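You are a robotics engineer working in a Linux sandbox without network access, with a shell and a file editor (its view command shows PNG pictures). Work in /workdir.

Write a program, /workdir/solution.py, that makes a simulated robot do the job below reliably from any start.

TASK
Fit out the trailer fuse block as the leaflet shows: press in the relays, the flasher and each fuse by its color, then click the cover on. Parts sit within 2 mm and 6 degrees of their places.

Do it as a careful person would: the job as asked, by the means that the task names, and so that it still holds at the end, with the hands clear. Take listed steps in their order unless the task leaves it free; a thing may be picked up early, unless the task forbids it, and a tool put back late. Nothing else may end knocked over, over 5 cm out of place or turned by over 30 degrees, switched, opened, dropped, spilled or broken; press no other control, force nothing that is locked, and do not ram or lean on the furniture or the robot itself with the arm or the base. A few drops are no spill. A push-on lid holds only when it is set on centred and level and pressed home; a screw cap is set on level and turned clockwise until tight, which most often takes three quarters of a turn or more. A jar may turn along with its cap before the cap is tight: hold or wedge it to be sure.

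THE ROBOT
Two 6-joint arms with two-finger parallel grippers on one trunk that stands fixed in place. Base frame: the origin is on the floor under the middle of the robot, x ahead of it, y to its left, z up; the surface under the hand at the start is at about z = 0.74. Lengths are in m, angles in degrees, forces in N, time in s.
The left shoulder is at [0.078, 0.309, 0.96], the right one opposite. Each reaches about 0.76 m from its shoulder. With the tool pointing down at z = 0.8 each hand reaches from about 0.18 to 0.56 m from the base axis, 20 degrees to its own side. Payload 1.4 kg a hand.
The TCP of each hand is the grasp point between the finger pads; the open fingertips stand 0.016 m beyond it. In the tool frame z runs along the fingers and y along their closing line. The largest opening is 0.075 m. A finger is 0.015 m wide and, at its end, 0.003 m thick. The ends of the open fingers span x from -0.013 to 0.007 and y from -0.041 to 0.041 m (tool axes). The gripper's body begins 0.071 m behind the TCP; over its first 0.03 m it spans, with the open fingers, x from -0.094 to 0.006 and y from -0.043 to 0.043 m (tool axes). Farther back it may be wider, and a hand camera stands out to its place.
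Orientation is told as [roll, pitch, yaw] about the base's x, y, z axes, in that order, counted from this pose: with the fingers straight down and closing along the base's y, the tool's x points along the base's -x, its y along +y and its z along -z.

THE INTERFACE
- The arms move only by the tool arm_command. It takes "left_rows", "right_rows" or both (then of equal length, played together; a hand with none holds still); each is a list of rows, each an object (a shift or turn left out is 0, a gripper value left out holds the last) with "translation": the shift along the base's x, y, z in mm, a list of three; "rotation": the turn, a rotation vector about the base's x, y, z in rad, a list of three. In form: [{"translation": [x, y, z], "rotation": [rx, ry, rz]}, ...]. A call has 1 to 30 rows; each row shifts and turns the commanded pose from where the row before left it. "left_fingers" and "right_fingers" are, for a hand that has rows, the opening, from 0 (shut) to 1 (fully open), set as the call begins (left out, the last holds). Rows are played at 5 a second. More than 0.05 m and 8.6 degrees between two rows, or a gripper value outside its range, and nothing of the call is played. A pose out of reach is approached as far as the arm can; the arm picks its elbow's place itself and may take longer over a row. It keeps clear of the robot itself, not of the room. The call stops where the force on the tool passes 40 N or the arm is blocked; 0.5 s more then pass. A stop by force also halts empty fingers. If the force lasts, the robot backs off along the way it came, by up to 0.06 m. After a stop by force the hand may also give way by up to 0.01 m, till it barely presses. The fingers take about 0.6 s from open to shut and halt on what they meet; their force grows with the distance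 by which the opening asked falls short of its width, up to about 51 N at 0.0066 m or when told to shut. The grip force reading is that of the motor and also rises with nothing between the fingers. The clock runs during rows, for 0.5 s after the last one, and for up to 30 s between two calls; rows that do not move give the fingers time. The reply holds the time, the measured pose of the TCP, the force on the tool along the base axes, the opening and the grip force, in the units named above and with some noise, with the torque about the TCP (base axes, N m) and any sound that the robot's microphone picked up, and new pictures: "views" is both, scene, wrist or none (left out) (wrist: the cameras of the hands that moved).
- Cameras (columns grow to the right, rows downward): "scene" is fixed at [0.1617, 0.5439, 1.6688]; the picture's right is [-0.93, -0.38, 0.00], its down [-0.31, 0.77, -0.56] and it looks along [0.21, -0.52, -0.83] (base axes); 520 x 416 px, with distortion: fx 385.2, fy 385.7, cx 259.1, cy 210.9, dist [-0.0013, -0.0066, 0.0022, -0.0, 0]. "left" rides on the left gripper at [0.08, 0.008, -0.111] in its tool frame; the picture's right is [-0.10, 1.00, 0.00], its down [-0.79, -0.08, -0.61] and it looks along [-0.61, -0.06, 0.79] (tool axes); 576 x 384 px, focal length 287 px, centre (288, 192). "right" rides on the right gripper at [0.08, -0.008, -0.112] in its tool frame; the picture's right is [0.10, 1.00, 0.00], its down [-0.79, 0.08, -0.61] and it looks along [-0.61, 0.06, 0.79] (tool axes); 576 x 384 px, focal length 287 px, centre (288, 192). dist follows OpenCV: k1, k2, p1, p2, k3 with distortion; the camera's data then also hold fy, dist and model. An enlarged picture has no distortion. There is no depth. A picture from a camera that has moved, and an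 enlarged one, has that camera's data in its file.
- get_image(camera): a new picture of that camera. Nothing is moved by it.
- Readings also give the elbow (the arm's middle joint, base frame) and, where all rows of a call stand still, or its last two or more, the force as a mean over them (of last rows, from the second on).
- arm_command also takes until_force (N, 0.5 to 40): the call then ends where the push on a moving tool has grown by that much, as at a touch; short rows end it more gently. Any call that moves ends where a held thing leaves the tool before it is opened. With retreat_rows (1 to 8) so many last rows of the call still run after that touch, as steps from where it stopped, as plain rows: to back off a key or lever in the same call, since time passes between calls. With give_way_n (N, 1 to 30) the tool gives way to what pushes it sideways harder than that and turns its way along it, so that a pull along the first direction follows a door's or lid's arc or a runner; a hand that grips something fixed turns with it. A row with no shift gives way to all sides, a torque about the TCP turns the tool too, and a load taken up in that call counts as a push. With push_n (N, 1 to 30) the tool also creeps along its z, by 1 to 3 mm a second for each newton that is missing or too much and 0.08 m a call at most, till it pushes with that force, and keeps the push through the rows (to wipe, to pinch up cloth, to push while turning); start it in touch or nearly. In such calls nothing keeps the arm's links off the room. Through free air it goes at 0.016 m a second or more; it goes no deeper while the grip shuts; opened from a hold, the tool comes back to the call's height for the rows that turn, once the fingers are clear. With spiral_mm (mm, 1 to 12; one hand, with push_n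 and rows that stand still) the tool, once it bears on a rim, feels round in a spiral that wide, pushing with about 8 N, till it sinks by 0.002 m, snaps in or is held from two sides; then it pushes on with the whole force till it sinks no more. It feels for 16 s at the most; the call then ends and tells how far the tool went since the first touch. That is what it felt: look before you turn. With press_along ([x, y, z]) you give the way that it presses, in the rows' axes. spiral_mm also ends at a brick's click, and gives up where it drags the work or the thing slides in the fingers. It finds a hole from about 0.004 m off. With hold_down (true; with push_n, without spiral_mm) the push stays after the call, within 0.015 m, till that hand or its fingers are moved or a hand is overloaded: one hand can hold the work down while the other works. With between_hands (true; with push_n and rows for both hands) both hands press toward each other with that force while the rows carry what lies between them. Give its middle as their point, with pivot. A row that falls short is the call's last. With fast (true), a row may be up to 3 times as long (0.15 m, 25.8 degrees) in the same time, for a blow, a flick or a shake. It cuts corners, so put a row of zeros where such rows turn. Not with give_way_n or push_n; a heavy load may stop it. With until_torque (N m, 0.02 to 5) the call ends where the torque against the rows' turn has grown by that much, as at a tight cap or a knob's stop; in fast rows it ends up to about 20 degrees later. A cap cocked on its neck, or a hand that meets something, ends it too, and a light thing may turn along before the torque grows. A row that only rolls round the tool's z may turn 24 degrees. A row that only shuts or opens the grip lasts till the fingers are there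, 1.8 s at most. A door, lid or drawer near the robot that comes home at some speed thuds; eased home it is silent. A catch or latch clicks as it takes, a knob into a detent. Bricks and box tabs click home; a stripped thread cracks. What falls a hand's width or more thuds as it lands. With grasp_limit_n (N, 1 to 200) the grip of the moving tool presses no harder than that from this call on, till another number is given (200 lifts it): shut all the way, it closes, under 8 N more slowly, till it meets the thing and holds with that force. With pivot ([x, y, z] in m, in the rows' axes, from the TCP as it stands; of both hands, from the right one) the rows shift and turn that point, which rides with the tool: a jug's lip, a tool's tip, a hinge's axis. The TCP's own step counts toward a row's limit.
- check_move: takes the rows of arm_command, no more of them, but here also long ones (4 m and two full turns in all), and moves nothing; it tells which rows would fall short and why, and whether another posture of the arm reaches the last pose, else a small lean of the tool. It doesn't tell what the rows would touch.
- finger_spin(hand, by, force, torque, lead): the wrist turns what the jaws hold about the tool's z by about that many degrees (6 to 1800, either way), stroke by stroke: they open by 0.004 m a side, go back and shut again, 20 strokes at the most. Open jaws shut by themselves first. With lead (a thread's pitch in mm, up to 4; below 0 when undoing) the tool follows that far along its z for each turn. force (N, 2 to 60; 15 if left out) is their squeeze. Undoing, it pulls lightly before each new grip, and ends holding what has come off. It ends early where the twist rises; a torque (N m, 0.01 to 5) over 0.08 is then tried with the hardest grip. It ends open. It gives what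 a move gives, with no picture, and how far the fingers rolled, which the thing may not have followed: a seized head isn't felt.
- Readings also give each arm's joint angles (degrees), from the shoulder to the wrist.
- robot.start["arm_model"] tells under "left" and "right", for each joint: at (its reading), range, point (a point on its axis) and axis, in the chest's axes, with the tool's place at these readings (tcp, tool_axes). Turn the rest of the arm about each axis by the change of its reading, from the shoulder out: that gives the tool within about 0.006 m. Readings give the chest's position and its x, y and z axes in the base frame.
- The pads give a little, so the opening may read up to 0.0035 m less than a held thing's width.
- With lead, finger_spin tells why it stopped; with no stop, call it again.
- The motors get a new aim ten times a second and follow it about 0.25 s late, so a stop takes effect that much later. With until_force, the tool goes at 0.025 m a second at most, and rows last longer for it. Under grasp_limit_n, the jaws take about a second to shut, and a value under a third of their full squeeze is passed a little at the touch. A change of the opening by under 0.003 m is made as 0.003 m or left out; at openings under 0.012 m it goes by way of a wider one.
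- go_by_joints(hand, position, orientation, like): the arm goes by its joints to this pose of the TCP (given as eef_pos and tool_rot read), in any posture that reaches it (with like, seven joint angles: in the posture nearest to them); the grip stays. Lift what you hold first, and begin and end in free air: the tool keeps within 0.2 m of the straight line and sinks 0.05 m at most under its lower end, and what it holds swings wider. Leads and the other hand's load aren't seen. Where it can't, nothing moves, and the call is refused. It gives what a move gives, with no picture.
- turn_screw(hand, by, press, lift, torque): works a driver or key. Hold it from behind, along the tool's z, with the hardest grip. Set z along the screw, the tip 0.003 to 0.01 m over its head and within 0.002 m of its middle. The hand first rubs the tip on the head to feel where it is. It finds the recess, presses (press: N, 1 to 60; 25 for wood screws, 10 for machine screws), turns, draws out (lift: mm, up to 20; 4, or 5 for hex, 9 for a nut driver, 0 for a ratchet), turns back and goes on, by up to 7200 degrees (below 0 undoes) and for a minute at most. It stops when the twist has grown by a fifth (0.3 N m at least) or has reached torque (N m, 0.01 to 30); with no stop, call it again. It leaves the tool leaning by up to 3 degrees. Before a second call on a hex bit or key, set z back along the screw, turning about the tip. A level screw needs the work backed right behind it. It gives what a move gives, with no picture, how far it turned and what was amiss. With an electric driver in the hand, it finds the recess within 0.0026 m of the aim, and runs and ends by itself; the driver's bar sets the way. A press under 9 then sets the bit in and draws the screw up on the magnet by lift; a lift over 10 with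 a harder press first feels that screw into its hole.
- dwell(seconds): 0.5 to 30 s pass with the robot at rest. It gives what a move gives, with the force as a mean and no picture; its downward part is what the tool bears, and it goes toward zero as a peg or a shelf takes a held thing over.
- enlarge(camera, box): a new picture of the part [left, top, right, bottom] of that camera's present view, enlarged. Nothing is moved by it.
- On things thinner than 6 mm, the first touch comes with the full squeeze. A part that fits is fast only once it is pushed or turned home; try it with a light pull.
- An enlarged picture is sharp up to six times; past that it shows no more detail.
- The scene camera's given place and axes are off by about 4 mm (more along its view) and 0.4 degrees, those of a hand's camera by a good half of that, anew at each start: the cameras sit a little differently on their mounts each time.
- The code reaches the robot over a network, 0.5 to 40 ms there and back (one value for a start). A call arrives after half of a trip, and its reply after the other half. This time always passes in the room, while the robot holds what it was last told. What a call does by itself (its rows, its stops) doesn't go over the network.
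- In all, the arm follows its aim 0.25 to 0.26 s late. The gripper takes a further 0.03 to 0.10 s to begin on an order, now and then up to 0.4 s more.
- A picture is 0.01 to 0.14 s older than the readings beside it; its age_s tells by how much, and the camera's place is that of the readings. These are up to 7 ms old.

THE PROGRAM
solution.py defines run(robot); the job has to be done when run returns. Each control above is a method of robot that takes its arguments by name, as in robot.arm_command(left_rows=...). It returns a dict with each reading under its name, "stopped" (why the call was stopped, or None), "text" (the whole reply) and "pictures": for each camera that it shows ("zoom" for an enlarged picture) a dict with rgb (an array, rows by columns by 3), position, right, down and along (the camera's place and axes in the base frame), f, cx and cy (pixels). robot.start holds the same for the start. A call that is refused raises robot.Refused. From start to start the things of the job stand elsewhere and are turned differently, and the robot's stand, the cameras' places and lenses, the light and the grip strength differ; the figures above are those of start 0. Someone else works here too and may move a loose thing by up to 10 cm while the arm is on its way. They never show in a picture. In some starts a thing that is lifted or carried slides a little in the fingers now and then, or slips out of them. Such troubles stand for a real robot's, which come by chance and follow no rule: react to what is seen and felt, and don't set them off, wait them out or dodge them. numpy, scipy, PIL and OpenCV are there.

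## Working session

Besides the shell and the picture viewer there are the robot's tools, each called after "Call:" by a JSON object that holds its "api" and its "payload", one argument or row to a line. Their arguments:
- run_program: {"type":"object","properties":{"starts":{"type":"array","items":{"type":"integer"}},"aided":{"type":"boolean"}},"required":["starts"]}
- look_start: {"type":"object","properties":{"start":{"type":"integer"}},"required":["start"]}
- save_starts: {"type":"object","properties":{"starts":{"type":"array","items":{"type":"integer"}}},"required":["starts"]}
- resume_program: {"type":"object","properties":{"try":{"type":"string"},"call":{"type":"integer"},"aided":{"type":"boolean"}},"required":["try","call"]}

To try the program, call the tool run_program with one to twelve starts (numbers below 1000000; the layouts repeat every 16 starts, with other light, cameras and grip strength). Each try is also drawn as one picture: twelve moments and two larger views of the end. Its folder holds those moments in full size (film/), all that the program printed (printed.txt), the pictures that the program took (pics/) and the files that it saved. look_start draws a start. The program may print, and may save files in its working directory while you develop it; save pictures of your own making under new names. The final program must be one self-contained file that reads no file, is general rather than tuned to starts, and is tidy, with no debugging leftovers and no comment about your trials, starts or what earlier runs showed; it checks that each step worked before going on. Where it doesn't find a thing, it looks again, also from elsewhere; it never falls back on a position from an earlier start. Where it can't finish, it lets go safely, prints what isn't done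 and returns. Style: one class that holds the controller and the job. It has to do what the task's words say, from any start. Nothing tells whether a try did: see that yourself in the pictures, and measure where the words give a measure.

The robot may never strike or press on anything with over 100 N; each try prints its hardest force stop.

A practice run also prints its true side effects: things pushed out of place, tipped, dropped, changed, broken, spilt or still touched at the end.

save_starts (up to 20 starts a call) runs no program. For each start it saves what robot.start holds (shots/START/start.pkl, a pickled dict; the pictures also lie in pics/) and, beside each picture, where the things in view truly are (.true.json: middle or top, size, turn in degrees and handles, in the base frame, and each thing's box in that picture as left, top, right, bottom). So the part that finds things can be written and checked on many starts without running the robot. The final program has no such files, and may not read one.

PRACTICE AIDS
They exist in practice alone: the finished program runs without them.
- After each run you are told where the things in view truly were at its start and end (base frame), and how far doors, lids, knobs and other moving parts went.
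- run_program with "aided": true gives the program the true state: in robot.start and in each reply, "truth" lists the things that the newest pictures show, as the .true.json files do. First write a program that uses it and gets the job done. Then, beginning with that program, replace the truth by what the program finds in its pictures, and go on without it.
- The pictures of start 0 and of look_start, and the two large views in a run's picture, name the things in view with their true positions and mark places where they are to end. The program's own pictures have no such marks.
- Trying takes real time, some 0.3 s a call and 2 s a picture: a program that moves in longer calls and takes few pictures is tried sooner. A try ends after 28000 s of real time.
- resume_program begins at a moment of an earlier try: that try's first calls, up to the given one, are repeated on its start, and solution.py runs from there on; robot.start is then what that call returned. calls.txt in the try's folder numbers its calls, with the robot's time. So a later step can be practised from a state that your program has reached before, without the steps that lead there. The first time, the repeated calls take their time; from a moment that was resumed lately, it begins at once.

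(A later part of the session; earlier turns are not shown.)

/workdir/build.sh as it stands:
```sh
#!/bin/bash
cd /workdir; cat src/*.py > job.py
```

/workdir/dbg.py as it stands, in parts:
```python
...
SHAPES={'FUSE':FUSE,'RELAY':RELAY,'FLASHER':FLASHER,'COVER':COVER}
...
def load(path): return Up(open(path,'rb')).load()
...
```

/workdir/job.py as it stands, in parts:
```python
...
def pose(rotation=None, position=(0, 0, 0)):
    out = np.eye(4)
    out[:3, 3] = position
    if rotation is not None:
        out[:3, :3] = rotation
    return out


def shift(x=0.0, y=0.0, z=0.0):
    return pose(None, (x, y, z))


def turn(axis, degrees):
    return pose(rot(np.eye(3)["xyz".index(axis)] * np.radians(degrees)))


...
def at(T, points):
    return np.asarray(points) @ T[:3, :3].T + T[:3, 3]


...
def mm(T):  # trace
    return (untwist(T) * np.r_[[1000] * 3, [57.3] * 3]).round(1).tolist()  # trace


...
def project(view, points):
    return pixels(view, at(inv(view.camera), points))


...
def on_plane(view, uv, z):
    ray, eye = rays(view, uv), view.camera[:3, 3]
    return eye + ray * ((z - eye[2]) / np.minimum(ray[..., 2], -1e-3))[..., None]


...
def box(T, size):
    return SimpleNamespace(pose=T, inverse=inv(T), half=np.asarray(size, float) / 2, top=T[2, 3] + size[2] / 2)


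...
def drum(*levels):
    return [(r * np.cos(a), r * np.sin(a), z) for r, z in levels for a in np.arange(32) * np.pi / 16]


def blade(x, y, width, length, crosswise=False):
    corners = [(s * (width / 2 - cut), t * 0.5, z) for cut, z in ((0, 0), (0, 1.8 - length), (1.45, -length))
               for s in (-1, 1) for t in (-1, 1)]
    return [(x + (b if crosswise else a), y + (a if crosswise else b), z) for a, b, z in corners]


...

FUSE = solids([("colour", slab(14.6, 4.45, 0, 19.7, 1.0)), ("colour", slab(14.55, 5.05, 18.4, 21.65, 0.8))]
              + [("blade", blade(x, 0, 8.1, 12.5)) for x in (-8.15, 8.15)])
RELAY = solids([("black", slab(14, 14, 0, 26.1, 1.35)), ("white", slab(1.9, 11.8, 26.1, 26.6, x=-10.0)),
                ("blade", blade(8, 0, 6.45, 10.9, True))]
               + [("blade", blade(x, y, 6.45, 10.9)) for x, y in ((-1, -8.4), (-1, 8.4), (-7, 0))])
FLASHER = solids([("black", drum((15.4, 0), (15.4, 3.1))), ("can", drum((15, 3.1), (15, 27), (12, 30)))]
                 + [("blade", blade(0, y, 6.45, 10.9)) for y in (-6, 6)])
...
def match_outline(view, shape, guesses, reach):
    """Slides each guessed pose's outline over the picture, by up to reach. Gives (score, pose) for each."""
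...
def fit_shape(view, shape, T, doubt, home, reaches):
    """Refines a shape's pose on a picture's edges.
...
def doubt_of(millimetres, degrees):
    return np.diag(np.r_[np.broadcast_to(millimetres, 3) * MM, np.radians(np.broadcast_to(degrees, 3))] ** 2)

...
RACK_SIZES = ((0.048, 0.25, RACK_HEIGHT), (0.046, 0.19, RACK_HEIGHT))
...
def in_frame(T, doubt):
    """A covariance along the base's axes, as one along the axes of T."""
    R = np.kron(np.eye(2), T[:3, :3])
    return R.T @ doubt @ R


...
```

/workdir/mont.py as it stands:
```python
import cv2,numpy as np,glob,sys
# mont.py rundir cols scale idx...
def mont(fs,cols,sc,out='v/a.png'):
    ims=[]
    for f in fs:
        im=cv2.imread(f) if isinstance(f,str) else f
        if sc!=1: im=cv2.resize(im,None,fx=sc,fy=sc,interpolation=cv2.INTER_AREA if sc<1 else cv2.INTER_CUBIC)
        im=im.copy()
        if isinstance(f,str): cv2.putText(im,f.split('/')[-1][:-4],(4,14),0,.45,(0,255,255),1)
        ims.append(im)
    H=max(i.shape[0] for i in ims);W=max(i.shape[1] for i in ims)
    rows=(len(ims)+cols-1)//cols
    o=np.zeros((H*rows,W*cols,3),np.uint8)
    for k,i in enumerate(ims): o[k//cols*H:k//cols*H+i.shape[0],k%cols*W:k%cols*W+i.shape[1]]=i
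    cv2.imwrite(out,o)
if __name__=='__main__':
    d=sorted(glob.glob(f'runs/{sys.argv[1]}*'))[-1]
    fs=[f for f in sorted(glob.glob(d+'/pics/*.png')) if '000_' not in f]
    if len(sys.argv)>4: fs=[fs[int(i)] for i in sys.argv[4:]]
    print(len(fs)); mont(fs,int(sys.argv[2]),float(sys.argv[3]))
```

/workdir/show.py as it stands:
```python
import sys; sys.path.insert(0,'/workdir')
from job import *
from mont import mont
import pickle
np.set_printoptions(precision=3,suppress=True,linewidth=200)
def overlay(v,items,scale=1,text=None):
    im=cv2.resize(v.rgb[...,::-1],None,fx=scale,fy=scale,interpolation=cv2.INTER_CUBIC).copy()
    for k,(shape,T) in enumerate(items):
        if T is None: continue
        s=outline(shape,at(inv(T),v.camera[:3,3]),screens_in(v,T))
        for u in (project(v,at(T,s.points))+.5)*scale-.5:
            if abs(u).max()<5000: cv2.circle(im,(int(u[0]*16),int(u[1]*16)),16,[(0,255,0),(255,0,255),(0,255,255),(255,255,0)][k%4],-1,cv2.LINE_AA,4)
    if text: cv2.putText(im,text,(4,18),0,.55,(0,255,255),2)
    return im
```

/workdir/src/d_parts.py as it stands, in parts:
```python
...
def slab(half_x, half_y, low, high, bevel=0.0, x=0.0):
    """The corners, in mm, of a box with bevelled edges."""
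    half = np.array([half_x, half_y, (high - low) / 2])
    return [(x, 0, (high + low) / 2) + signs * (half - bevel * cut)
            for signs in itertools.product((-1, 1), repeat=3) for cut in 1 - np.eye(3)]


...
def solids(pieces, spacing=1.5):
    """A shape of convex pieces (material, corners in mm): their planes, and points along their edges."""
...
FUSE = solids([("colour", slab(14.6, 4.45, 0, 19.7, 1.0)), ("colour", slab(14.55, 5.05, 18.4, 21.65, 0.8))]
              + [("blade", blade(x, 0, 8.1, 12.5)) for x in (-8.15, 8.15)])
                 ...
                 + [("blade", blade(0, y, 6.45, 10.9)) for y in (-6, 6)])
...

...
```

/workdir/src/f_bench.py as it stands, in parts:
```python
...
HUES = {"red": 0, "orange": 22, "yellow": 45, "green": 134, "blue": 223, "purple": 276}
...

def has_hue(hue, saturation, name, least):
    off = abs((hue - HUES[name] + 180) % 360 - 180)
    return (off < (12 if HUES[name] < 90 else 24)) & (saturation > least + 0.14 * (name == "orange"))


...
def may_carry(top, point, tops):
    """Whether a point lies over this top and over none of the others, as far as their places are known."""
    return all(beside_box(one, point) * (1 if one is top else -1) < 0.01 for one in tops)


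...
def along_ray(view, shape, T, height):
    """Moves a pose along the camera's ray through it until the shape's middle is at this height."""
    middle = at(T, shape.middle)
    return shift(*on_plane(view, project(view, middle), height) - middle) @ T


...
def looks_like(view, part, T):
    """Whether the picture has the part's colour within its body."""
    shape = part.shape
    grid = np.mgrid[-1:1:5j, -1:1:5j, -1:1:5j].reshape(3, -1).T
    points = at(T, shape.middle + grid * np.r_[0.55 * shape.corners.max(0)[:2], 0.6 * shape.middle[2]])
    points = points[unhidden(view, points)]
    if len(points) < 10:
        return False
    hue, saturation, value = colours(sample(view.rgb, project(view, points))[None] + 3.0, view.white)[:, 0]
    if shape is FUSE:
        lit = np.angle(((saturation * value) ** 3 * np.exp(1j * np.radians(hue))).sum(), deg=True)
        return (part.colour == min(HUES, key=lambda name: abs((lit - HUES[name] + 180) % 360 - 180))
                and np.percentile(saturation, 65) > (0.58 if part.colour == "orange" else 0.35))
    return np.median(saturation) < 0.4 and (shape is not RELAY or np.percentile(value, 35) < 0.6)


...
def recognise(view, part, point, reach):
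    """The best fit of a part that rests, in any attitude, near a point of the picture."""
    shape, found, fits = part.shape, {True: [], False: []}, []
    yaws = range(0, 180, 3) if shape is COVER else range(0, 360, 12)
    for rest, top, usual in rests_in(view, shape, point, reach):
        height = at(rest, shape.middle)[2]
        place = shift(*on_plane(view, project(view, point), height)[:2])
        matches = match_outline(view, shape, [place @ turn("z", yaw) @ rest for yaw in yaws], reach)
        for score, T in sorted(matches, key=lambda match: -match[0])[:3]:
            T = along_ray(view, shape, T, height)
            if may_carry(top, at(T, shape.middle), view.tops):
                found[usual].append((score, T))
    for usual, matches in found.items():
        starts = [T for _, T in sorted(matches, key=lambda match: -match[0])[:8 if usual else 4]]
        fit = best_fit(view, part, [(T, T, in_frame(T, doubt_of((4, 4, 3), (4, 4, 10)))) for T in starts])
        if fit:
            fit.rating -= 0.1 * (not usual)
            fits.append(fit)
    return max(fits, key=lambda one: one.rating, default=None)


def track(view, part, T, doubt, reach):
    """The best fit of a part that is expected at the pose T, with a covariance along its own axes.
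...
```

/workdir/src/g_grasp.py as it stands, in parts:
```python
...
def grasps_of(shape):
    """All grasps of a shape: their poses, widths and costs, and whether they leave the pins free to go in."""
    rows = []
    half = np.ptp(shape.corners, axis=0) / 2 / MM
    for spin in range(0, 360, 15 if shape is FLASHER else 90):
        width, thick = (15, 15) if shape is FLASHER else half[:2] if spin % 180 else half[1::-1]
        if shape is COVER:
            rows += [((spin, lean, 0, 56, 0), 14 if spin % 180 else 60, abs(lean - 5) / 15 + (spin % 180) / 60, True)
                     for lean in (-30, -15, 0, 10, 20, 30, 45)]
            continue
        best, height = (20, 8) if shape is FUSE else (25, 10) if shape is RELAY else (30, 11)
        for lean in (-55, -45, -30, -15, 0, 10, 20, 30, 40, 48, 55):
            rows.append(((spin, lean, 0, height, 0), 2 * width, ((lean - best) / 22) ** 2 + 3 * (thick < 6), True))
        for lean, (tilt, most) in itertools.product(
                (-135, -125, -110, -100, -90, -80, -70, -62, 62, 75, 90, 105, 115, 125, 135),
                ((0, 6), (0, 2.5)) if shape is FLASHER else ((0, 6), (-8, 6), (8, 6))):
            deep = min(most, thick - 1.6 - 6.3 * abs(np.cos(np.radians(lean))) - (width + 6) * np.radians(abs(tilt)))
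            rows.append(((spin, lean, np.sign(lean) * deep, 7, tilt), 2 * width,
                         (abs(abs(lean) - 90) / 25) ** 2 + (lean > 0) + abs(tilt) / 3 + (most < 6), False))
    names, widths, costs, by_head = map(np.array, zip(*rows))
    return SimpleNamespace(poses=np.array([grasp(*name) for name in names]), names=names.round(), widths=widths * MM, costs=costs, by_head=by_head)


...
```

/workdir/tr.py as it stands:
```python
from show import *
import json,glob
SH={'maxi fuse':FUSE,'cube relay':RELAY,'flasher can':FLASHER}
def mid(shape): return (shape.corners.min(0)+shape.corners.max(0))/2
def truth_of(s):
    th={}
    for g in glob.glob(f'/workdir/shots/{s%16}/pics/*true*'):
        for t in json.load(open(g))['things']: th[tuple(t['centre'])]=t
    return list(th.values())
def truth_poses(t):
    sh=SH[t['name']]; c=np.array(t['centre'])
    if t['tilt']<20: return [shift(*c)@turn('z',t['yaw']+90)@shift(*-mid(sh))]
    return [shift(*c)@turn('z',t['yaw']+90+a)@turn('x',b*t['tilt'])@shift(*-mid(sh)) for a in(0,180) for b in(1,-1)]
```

View /workdir/v/a.png

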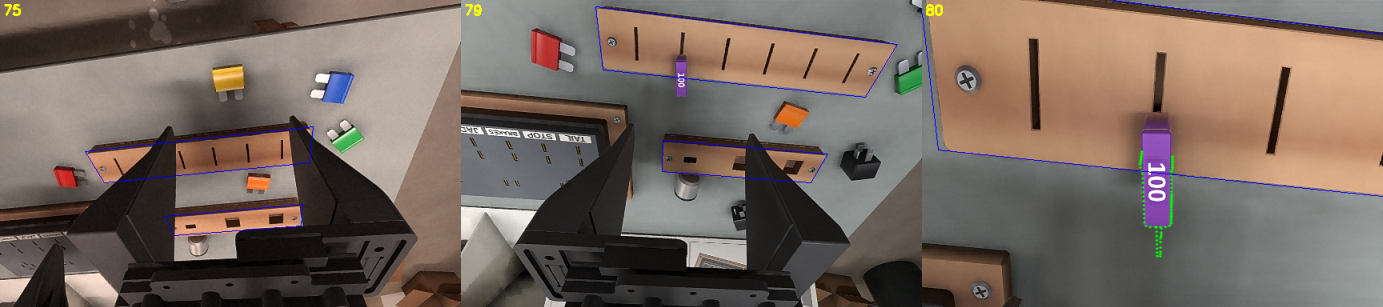

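```bash
cd /workdir; python3 - <<'E'
def sub(path, old, new, count=1):
    s=open(path).read(); assert s.count(old)>=1, (path, old[:60]); open(path,'w').write(s.replace(old,new,count))
sub('src/f_bench.py','''        return (part.colour == min(HUES, key=lambda name: abs((lit - HUES[name] + 180) % 360 - 180))
                and np.percentile(saturation, 65) > (0.58 if part.colour == "orange" else 0.35))
''','''        return (part.colour == min(HUES, key=lambda name: hue_distance(lit, name))
                and has_hue(hue, saturation, part.colour, 0.3, 1.35).mean() > 0.5)
''')
sub('src/f_bench.py','''def has_hue(hue, saturation, name, least):
    off = abs((hue - HUES[name] + 180) % 360 - 180)
    return (off < (12 if HUES[name] < 90 else 24)) & (saturation > least + 0.14 * (name == "orange"))
''','''def hue_distance(hue, name):
    return abs((hue - HUES[name] + 180) % 360 - 180)


def has_hue(hue, saturation, name, least, leeway=1.0):
    """Orange has to be more vivid than the racks' wood."""
    return ((hue_distance(hue, name) < leeway * (12 if HUES[name] < 90 else 24))
            & (saturation > (0.59 if name == "orange" else least)))
''')
sub('src/f_bench.py','''        for score, T in sorted(matches, key=lambda match: -match[0])[:3]:
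            T = along_ray(view, shape, T, height)
            if may_carry(top, at(T, shape.middle), view.tops):
                found[usual].append((score, T))
''','''        matches = ((score, along_ray(view, shape, T, height)) for score, T in sorted(matches, key=lambda match: -match[0]))
        found[usual] += itertools.islice(((score, T) for score, T in matches if may_carry(top, at(T, shape.middle), view.tops)
                                          and looks_like(view, part, T)), 3)
''')
sub('src/d_parts.py','COVER = solids([("glass", slab(55, 108.5, 0, 51)), ("black", slab(7, 30, 51, 71.5, 1.0))], spacing=3)','COVER = solids([("glass", slab(55.3, 108.5, -13, 38)), ("black", slab(7, 30, 38, 58.5, 1.0))], spacing=3)')
sub('src/g_grasp.py','(spin, lean, 0, 56, 0)','(spin, lean, 0, 43, 0)')
E
./build.sh; cat > t29.py <<'E'
from dbg import *
from show import overlay,mont
from tr import mid
ims=[]
for s,c,col,P in((53,80,'purple',(.383,.005,.763)),(57,80,'red',(.465,-.135,.763))):
    v=[v for v in load(f'runs/019_start{s}/views.pkl') if v.call==c][0]; part=SimpleNamespace(shape=FUSE,colour=col)
    pt={53:[.379,.008,.758],57:[.466,-.134,.758]}[s]
    f=recognise(v,part,np.array(pt),.022)
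    T=shift(*P)@shift(*-mid(FUSE)); g=track(v,part,T,doubt_of(6,4),.015)
    print(f and (f.rating,mm(f.pose)),g and (g.rating,mm(g.pose),g.strain))
    ims+=[overlay(v,[(FUSE,x.pose)] if x else [],1) for x in(f,g)]
    rest=shift(z=.758); h=at(rest,FUSE.middle)[2]; place=shift(*on_plane(v,project(v,np.array(pt)),h)[:2])
    print([(y,round(float(m[0]),1)) for y,m in zip(range(0,180,6),match_outline(v,FUSE,[place@turn('z',y)@rest for y in range(0,180,6)],.022))])
mont(ims,4,.6)
E
python3 t29.py
```

```text
(np.float64(0.38043754453072387), [399.9, 12.0, 753.6, 5.2, -89.8, 4.8]) (np.float64(0.37953415310042815), [384.7, 10.3, 747.7, 0.9, 0.2, 5.2], np.float64(5.76338278829587))
[(0, 2.5), (6, 3.2), (12, 3.0), (18, 1.7), (24, 1.6), (30, 0.5), (36, 0.4), (42, 0.4), (48, 0.2), (54, 0.2), (60, 0.3), (66, 0.4), (72, 0.5), (78, 1.0), (84, 1.3), (90, 1.6), (96, 1.5), (102, 1.3), (108, 0.8), (114, 0.6), (120, 0.2), (126, 0.1), (132, 0.0), (138, -0.0), (144, 0.0), (150, 0.4), (156, 0.6), (162, 1.1), (168, 2.1), (174, 1.5)]
(np.float64(0.24481173435890097), [466.0, -132.6, 754.5, -3.6, 2.5, 177.2]) (np.float64(0.355040316721162), [469.1, -132.5, 744.9, -1.0, 1.0, -0.8], np.float64(5.8907495715196445))
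[(0, 3.1), (6, 2.7), (12, 1.6), (18, 0.9), (24, 0.7), (30, 0.4), (36, 0.3), (42, 0.3), (48, 0.4), (54, 0.5), (60, 0.5), (66, 0.7), (72, 1.0), (78, 1.1), (84, 1.5), (90, 2.0), (96, 1.6), (102, 1.2), (108, 0.8), (114, 0.7), (120, 0.2), (126, 0.3), (132, -0.0), (138, 0.1), (144, 0.1), (150, 0.6), (156, 0.8), (162, 0.7), (168, 1.5), (174, 2.2)]
```

View /workdir/v/a.png

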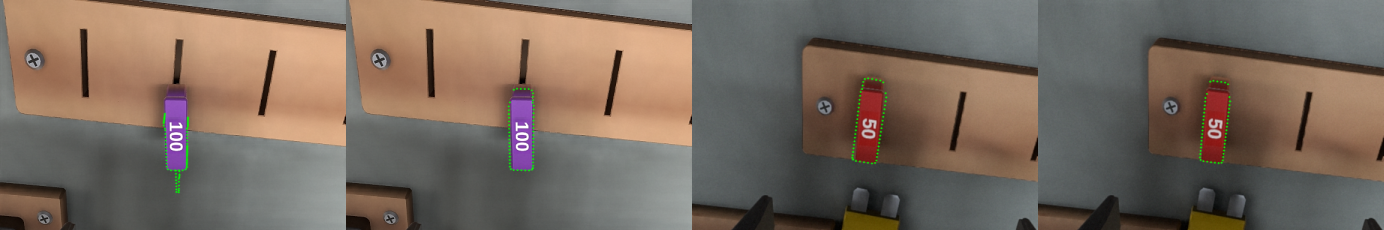

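```bash
cd /workdir; cat > t30.py <<'E'
from dbg import *
from show import overlay,mont
from tr import mid
ims=[]
for r,c,col,P in(('019_start53',80,'purple',(.383,.005,.763)),('019_start57',80,'red',(.465,-.135,.763)),('018_start49',234,'red',(.365,.015,.763)),('018_start49',223,'red',(.365,.015,.763))):
    v=[v for v in load(f'runs/{r}/views.pkl') if v.call==c][0]; part=SimpleNamespace(shape=FUSE,colour=col)
    if not hasattr(v,'tops'): v.screens=v.screens[:6]; v.tops=[box(shift(.365,.11,.749),RACK_SIZES[0])]
    T=shift(*P)@shift(*-mid(FUSE)); g=track(v,part,T,doubt_of((6,6,1),(1,1,4)),.015)
    print(g and (g.rating,mm(g.pose),g.strain))
    im=overlay(v,[(FUSE,g.pose)],3); u=(project(v,at(g.pose,FUSE.middle))*3).astype(int)
    ims.append(cv2.getRectSubPix(im,(330,600),tuple(map(float,u))))
cv2.imwrite('v/a.png',np.hstack(ims))
E
python3 t30.py
```

```text
(np.float64(0.1727803433049948), [380.0, 10.0, 758.4, -0.0, 0.2, 1.9], np.float64(1.217854486129337))
(np.float64(0.3138824612001936), [463.7, -132.4, 758.3, 0.2, -0.1, 0.2], np.float64(0.29703818724034525))
(np.float64(0.19127183486007238), [365.7, 14.1, 758.4, -0.3, 0.1, 1.5], np.float64(0.26976187278556657))
(np.float64(0.4609350249151368), [366.1, 11.0, 758.0, -0.7, 0.0, -1.7], np.float64(1.275883776385229))
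```

View /workdir/v/a.png

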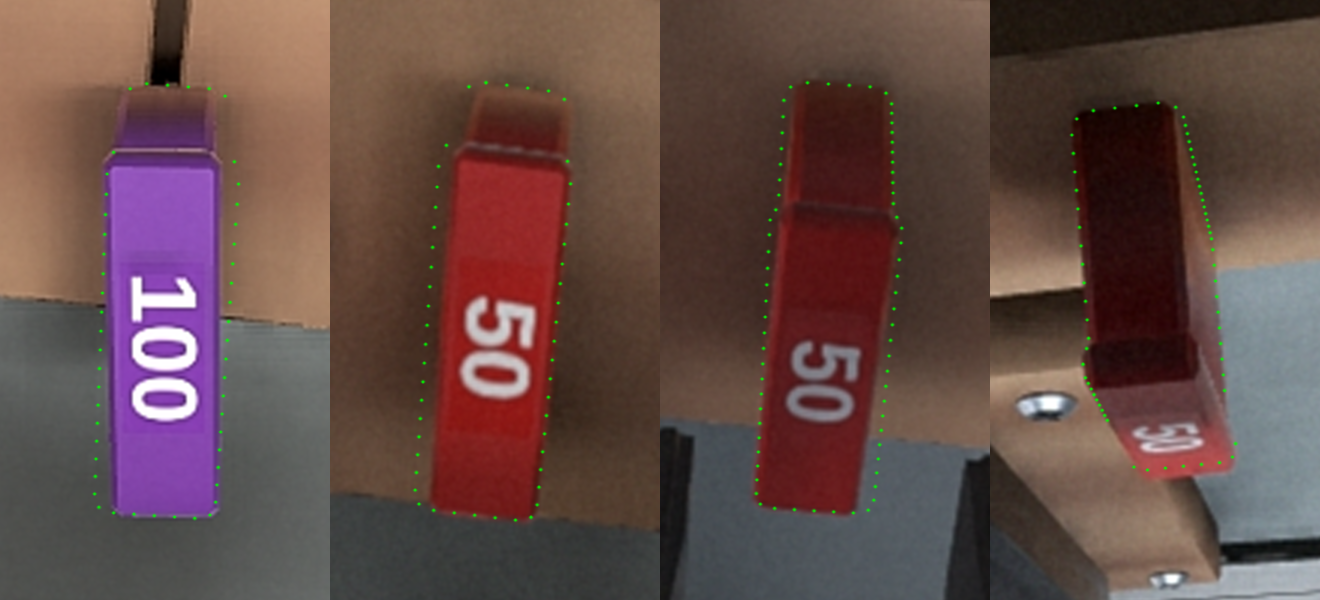

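```bash
cd /workdir; cat > t31.py <<'E'
from dbg import *
import job,glob
from tr import mid
data=[]
for d in glob.glob('runs/019_*')+['runs/018_start48']:
    for v in load(d+'/views.pkl'):
        f=getattr(v,'fit',None)
        if v.shape is FUSE and f and f.rating>.5:
            if not hasattr(v,'tops'): v.tops=[]
            data.append((v,f.pose,1))
for r,c,T in(('019_start53',80,shift(.380,.010,.758)@turn('z',4)),('019_start57',80,shift(.4637,-.1324,.758)),('018_start49',234,shift(.3657,.0141,.758)),('018_start49',223,shift(.3661,.011,.758))):
    v=[v for v in load(f'runs/{r}/views.pkl') if v.call==c][0]
    if not hasattr(v,'tops'): v.screens=v.screens[:6]; v.tops=[box(shift(.365,.11,.749),RACK_SIZES[0])]
    data.append((v,T,3))
print(len(data))
def make(p): return solids([("colour", slab(p[0], p[1], 0, 19.7, p[2])), ("colour", slab(p[3], p[4], p[5], p[6], p[7]))]+[("blade", blade(x, 0, 8.1, p[8])) for x in (-8.15, 8.15)])
def score(p,each=False):
    sh=make(p); o=[]
    for v,T,w in data:
        f=fit_shape(v,sh,T,in_frame(T,doubt_of((4,4,3),(3,3,5))),T,(1.5,1,.6,.6))
        o.append((f.hits.mean()-.004*f.strain,w))
    o=np.array(o); return o[:,0].round(2) if each else o[:,0]@o[:,1]/o[:,1].sum()
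p=np.array([14.6,4.45,1,14.55,5.05,18.4,21.65,.8,12.5]); print(score(p))
p=np.array([14.5,3.9,.7,14.55,4.45,18.4,21.65,.6,12.5]); best=score(p); print(best)
for st in(.3,.15):
  for i in range(9):
    for s in(1,-1):
        while True:
            q=p.copy(); q[i]+=s*st; sc=score(q) if q[i]>.05 else 0
            if sc>best+.0005: p,best=q,sc
            else: break
  print(p,best,flush=True)
print(score(p,True))
E
timeout 570 python3 t31.py
```

```text
34
0.7519683752386778
0.8440860532914931
[14.5   4.2   0.7  14.55  4.45 18.4  21.65  0.6  12.5 ] 0.851645581840223
[14.5   4.05  0.55 14.55  4.45 18.55 21.65  0.6  12.5 ] 0.8592934613962746
[0.74 0.86 0.9  0.94 0.85 0.89 0.91 0.93 0.85 0.89 0.94 0.7  0.93 0.81 0.81 0.75 0.85 0.85 0.7  0.93 0.85 0.75 0.76 0.92 0.92 0.88 0.85 0.84 0.93 0.82 0.89 0.92 0.89 0.82]
```

```bash
cd /workdir; sed -i 's/slab(14.6, 4.45, 0, 19.7, 1.0)), ("colour", slab(14.55, 5.05, 18.4, 21.65, 0.8))/slab(14.5, 4.05, 0, 19.7, 0.6)), ("colour", slab(14.55, 4.45, 18.5, 21.65, 0.6))/' src/d_parts.py; ./build.sh; cat > t32.py <<'E'
from dbg import *
import job,glob
which=sys.argv[1]; SHP=SHAPES[which]
data=[]
for d in glob.glob('runs/019_*')+glob.glob('runs/018_*'):
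    for v in load(d+'/views.pkl'):
        f=getattr(v,'fit',None)
        if v.shape is SHP and f and f.rating>(.55 if SHP is not COVER else .4):
            if not hasattr(v,'tops'): v.tops=[]
            data.append((v,f.pose@shift(z=.013*(SHP is COVER)),1))
data=data[::len(data)//24+1]; print(len(data))
if SHP is RELAY:
    p=np.array([14,26.1,1.35,10.9,6.45])
    make=lambda p: solids([("black", slab(p[0], p[0], 0, p[1], p[2])), ("white", slab(1.9, 11.8, p[1], p[1]+.5, x=-10.0)),("blade", blade(8, 0, p[4], p[3], True))]+ [("blade", blade(x, y, p[4], p[3])) for x, y in ((-1, -8.4), (-1, 8.4), (-7, 0))])
elif SHP is FLASHER:
    p=np.array([15.4,3.1,15,27,12,30,10.9])
    make=lambda p: solids([("black", drum((p[0], 0), (p[0], p[1]))), ("can", drum((p[2], p[1]), (p[2], p[3]), (p[4], p[5])))]+ [("blade", blade(0, y, 6.45, p[6])) for y in (-6, 6)])
else:
    p=np.array([55.3,108.5,38,7,30,58.5,1.])
    make=lambda p: solids([("glass", slab(p[0],p[1], -13, p[2])), ("black", slab(p[3],p[4],p[2],p[5],p[6]))], spacing=3)
def score(p):
    sh=make(p); o=[]
    for v,T,w in data:
        f=fit_shape(v,sh,T,in_frame(T,doubt_of((4,4,3),(3,3,5))),T,(1.5,1,.6,.6) if SHP is not COVER else (2,1.5,1,1))
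        o.append(f.hits.mean()-.004*f.strain if f else 0)
    return np.mean(o)
best=score(p); print(best)
for st in(.4,.2):
  for i in range(len(p)):
    for s in(1,-1):
        while True:
            q=p.copy(); q[i]+=s*st; sc=score(q) if q[i]>.05 else 0
            if sc>best+.001: p,best=q,sc
            else: break
  print(which,p,best,flush=True)
E
(timeout 500 python3 t32.py RELAY; timeout 200 python3 t32.py FLASHER) > /tmp/o1 & timeout 550 python3 t32.py COVER; wait; cat /tmp/o1
```

```text
19
0.72329480121564
COVER [ 55.3 108.5  37.2   6.2  29.6  58.9   1.4] 0.7920381359212447
COVER [ 55.5 108.5  37.    6.   29.6  59.1   1.4] 0.8061086224648755
21
0.7687237152873656
RELAY [14.   26.1   1.35 10.9   6.45] 0.7687237152873656
RELAY [14.   26.3   1.35 10.9   6.45] 0.7720615618821408
20
0.7725836809550675
FLASHER [15.4  3.1 15.  27.  12.  30.  10.9] 0.7725836809550675
FLASHER [15.2  3.1 15.  27.  12.  30.  10.9] 0.7843305012680772
```

```bash
cd /workdir; wc -l src/*.py; cat build.sh; cat dbg.py
```

```text
   212 src/a_geometry.py
   131 src/b_block.py
   101 src/c_room.py
    89 src/d_parts.py
   113 src/e_fit.py
   267 src/f_bench.py
    65 src/g_grasp.py
   304 src/m_core.py
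    65 src/n_cal.py
   129 src/o_search.py
   140 src/p_plan.py
   240 src/q_act.py
    68 src/r_run.py
  1924 total
#!/bin/bash
cd /workdir; cat src/*.py > job.py
import sys,time,pickle,traceback,os
sys.path.insert(0,'/workdir')
from job import *
np.set_printoptions(precision=4,suppress=True,linewidth=220)
SHAPES={'FUSE':FUSE,'RELAY':RELAY,'FLASHER':FLASHER,'COVER':COVER}
class Pk(pickle.Pickler):
    def persistent_id(s,o):
        if isinstance(o,SimpleNamespace): return next((k for k,v in SHAPES.items() if v is o),None)
class Up(pickle.Unpickler):
    def persistent_load(s,k): return SHAPES[k]
def dump(o,path):
    with open(path,'wb') as f: Pk(f).dump(o)
def load(path): return Up(open(path,'rb')).load()
class Dbg(FuseBlockJob):
    """development wrapper: trace file, kept views"""
    def __init__(s,robot):
        s.tf=open('trace.txt','w'); s.views=[]; s.t0=time.time(); s.ncall=0
        outer=s
        class Count:
            def __getattr__(self,k):
                v=getattr(robot,k)
                if k in('start','Refused'): return v
                def f(**kw):
                    r=v(**kw); outer.ncall+=1
                    if 'truth' in r: outer.truth=r['truth']
                    return r
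                return f
        s.truth=robot.start.get('truth')
        super().__init__(Count())
    def trace(s,*w):
        print('#%d t%.1f'%(s.ncall,s.readings.get('clock',0)),*w,file=s.tf,flush=True)
    def look(s,*a,**k):
        v=super().look(*a,**k); v.call=s.ncall; v.truth=s.truth; f=sys._getframe(1); v.who=f.f_code.co_name if f.f_code.co_name!='look_for' else f.f_back.f_code.co_name; v.shape=getattr(f.f_locals.get('part'),'shape',None); s.views.append(v); return v
    def state(s):
        return {k:v for k,v in s.__dict__.items() if k not in('robot','tf','views','readings','t0','truth','ncall','charts')}
    def checkpoint(s,name):
        dump(s.state(),f'state_{name}.pkl'); s.trace('CHECKPOINT',name)
    def restore(s,path):
        s.__dict__.update(load(path))
    def dump(s):
        for v in s.views: [vars(v).pop(k,None) for k in('tones','edge_maps')]
        dump(s.views,'views.pkl'); dump(s.state(),'state_end.pkl')
        print('real %.0f s'%(time.time()-s.t0))
    def go(s,hand,T,**kw): return s.follow(hand,s.swing(hand,s.tool(hand),T),**kw)
def main(body,cls=Dbg):
    def run(robot):
        j=cls(robot)
        try: body(j)
        except Exception: traceback.print_exc(file=sys.stdout); j.trace(traceback.format_exc())
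        finally: j.dump()
    return run
def quickcal(j):
    j.go('left',REST['left']); j.find_the_block()
    for h in('right','left'):
        j.trace('learn',h,j.learn_arm(h),[s.fit.support for s in j.sightings])

def scr(j,v):
    v.screens=[(j.tool(h)@shift(y=s*j.gap(h)/2),FINGERS[s]) for h in HANDS for s in(-1,1)]; return v
def mmdeg(T): return (untwist(T)*np.r_[[1000]*3,[57.3]*3]).round(2)
def st(j,h,tag):
    a=j.arms[h]; r=j.readings
    W=np.r_[j.force(h),r[h+'_ft_torque']]
    j.trace(tag,'lag',(a.aim-a.motors).round(2) if a.aim is not None else None,'tau',(jacobian(h,a.motors).T@W).round(2),'F',W[:3],'gap',j.gap(h),[l for l in r['text'].split('\n') if not l.startswith(('left_','right_','chest','clock')) and 'joints allow' not in l])
```

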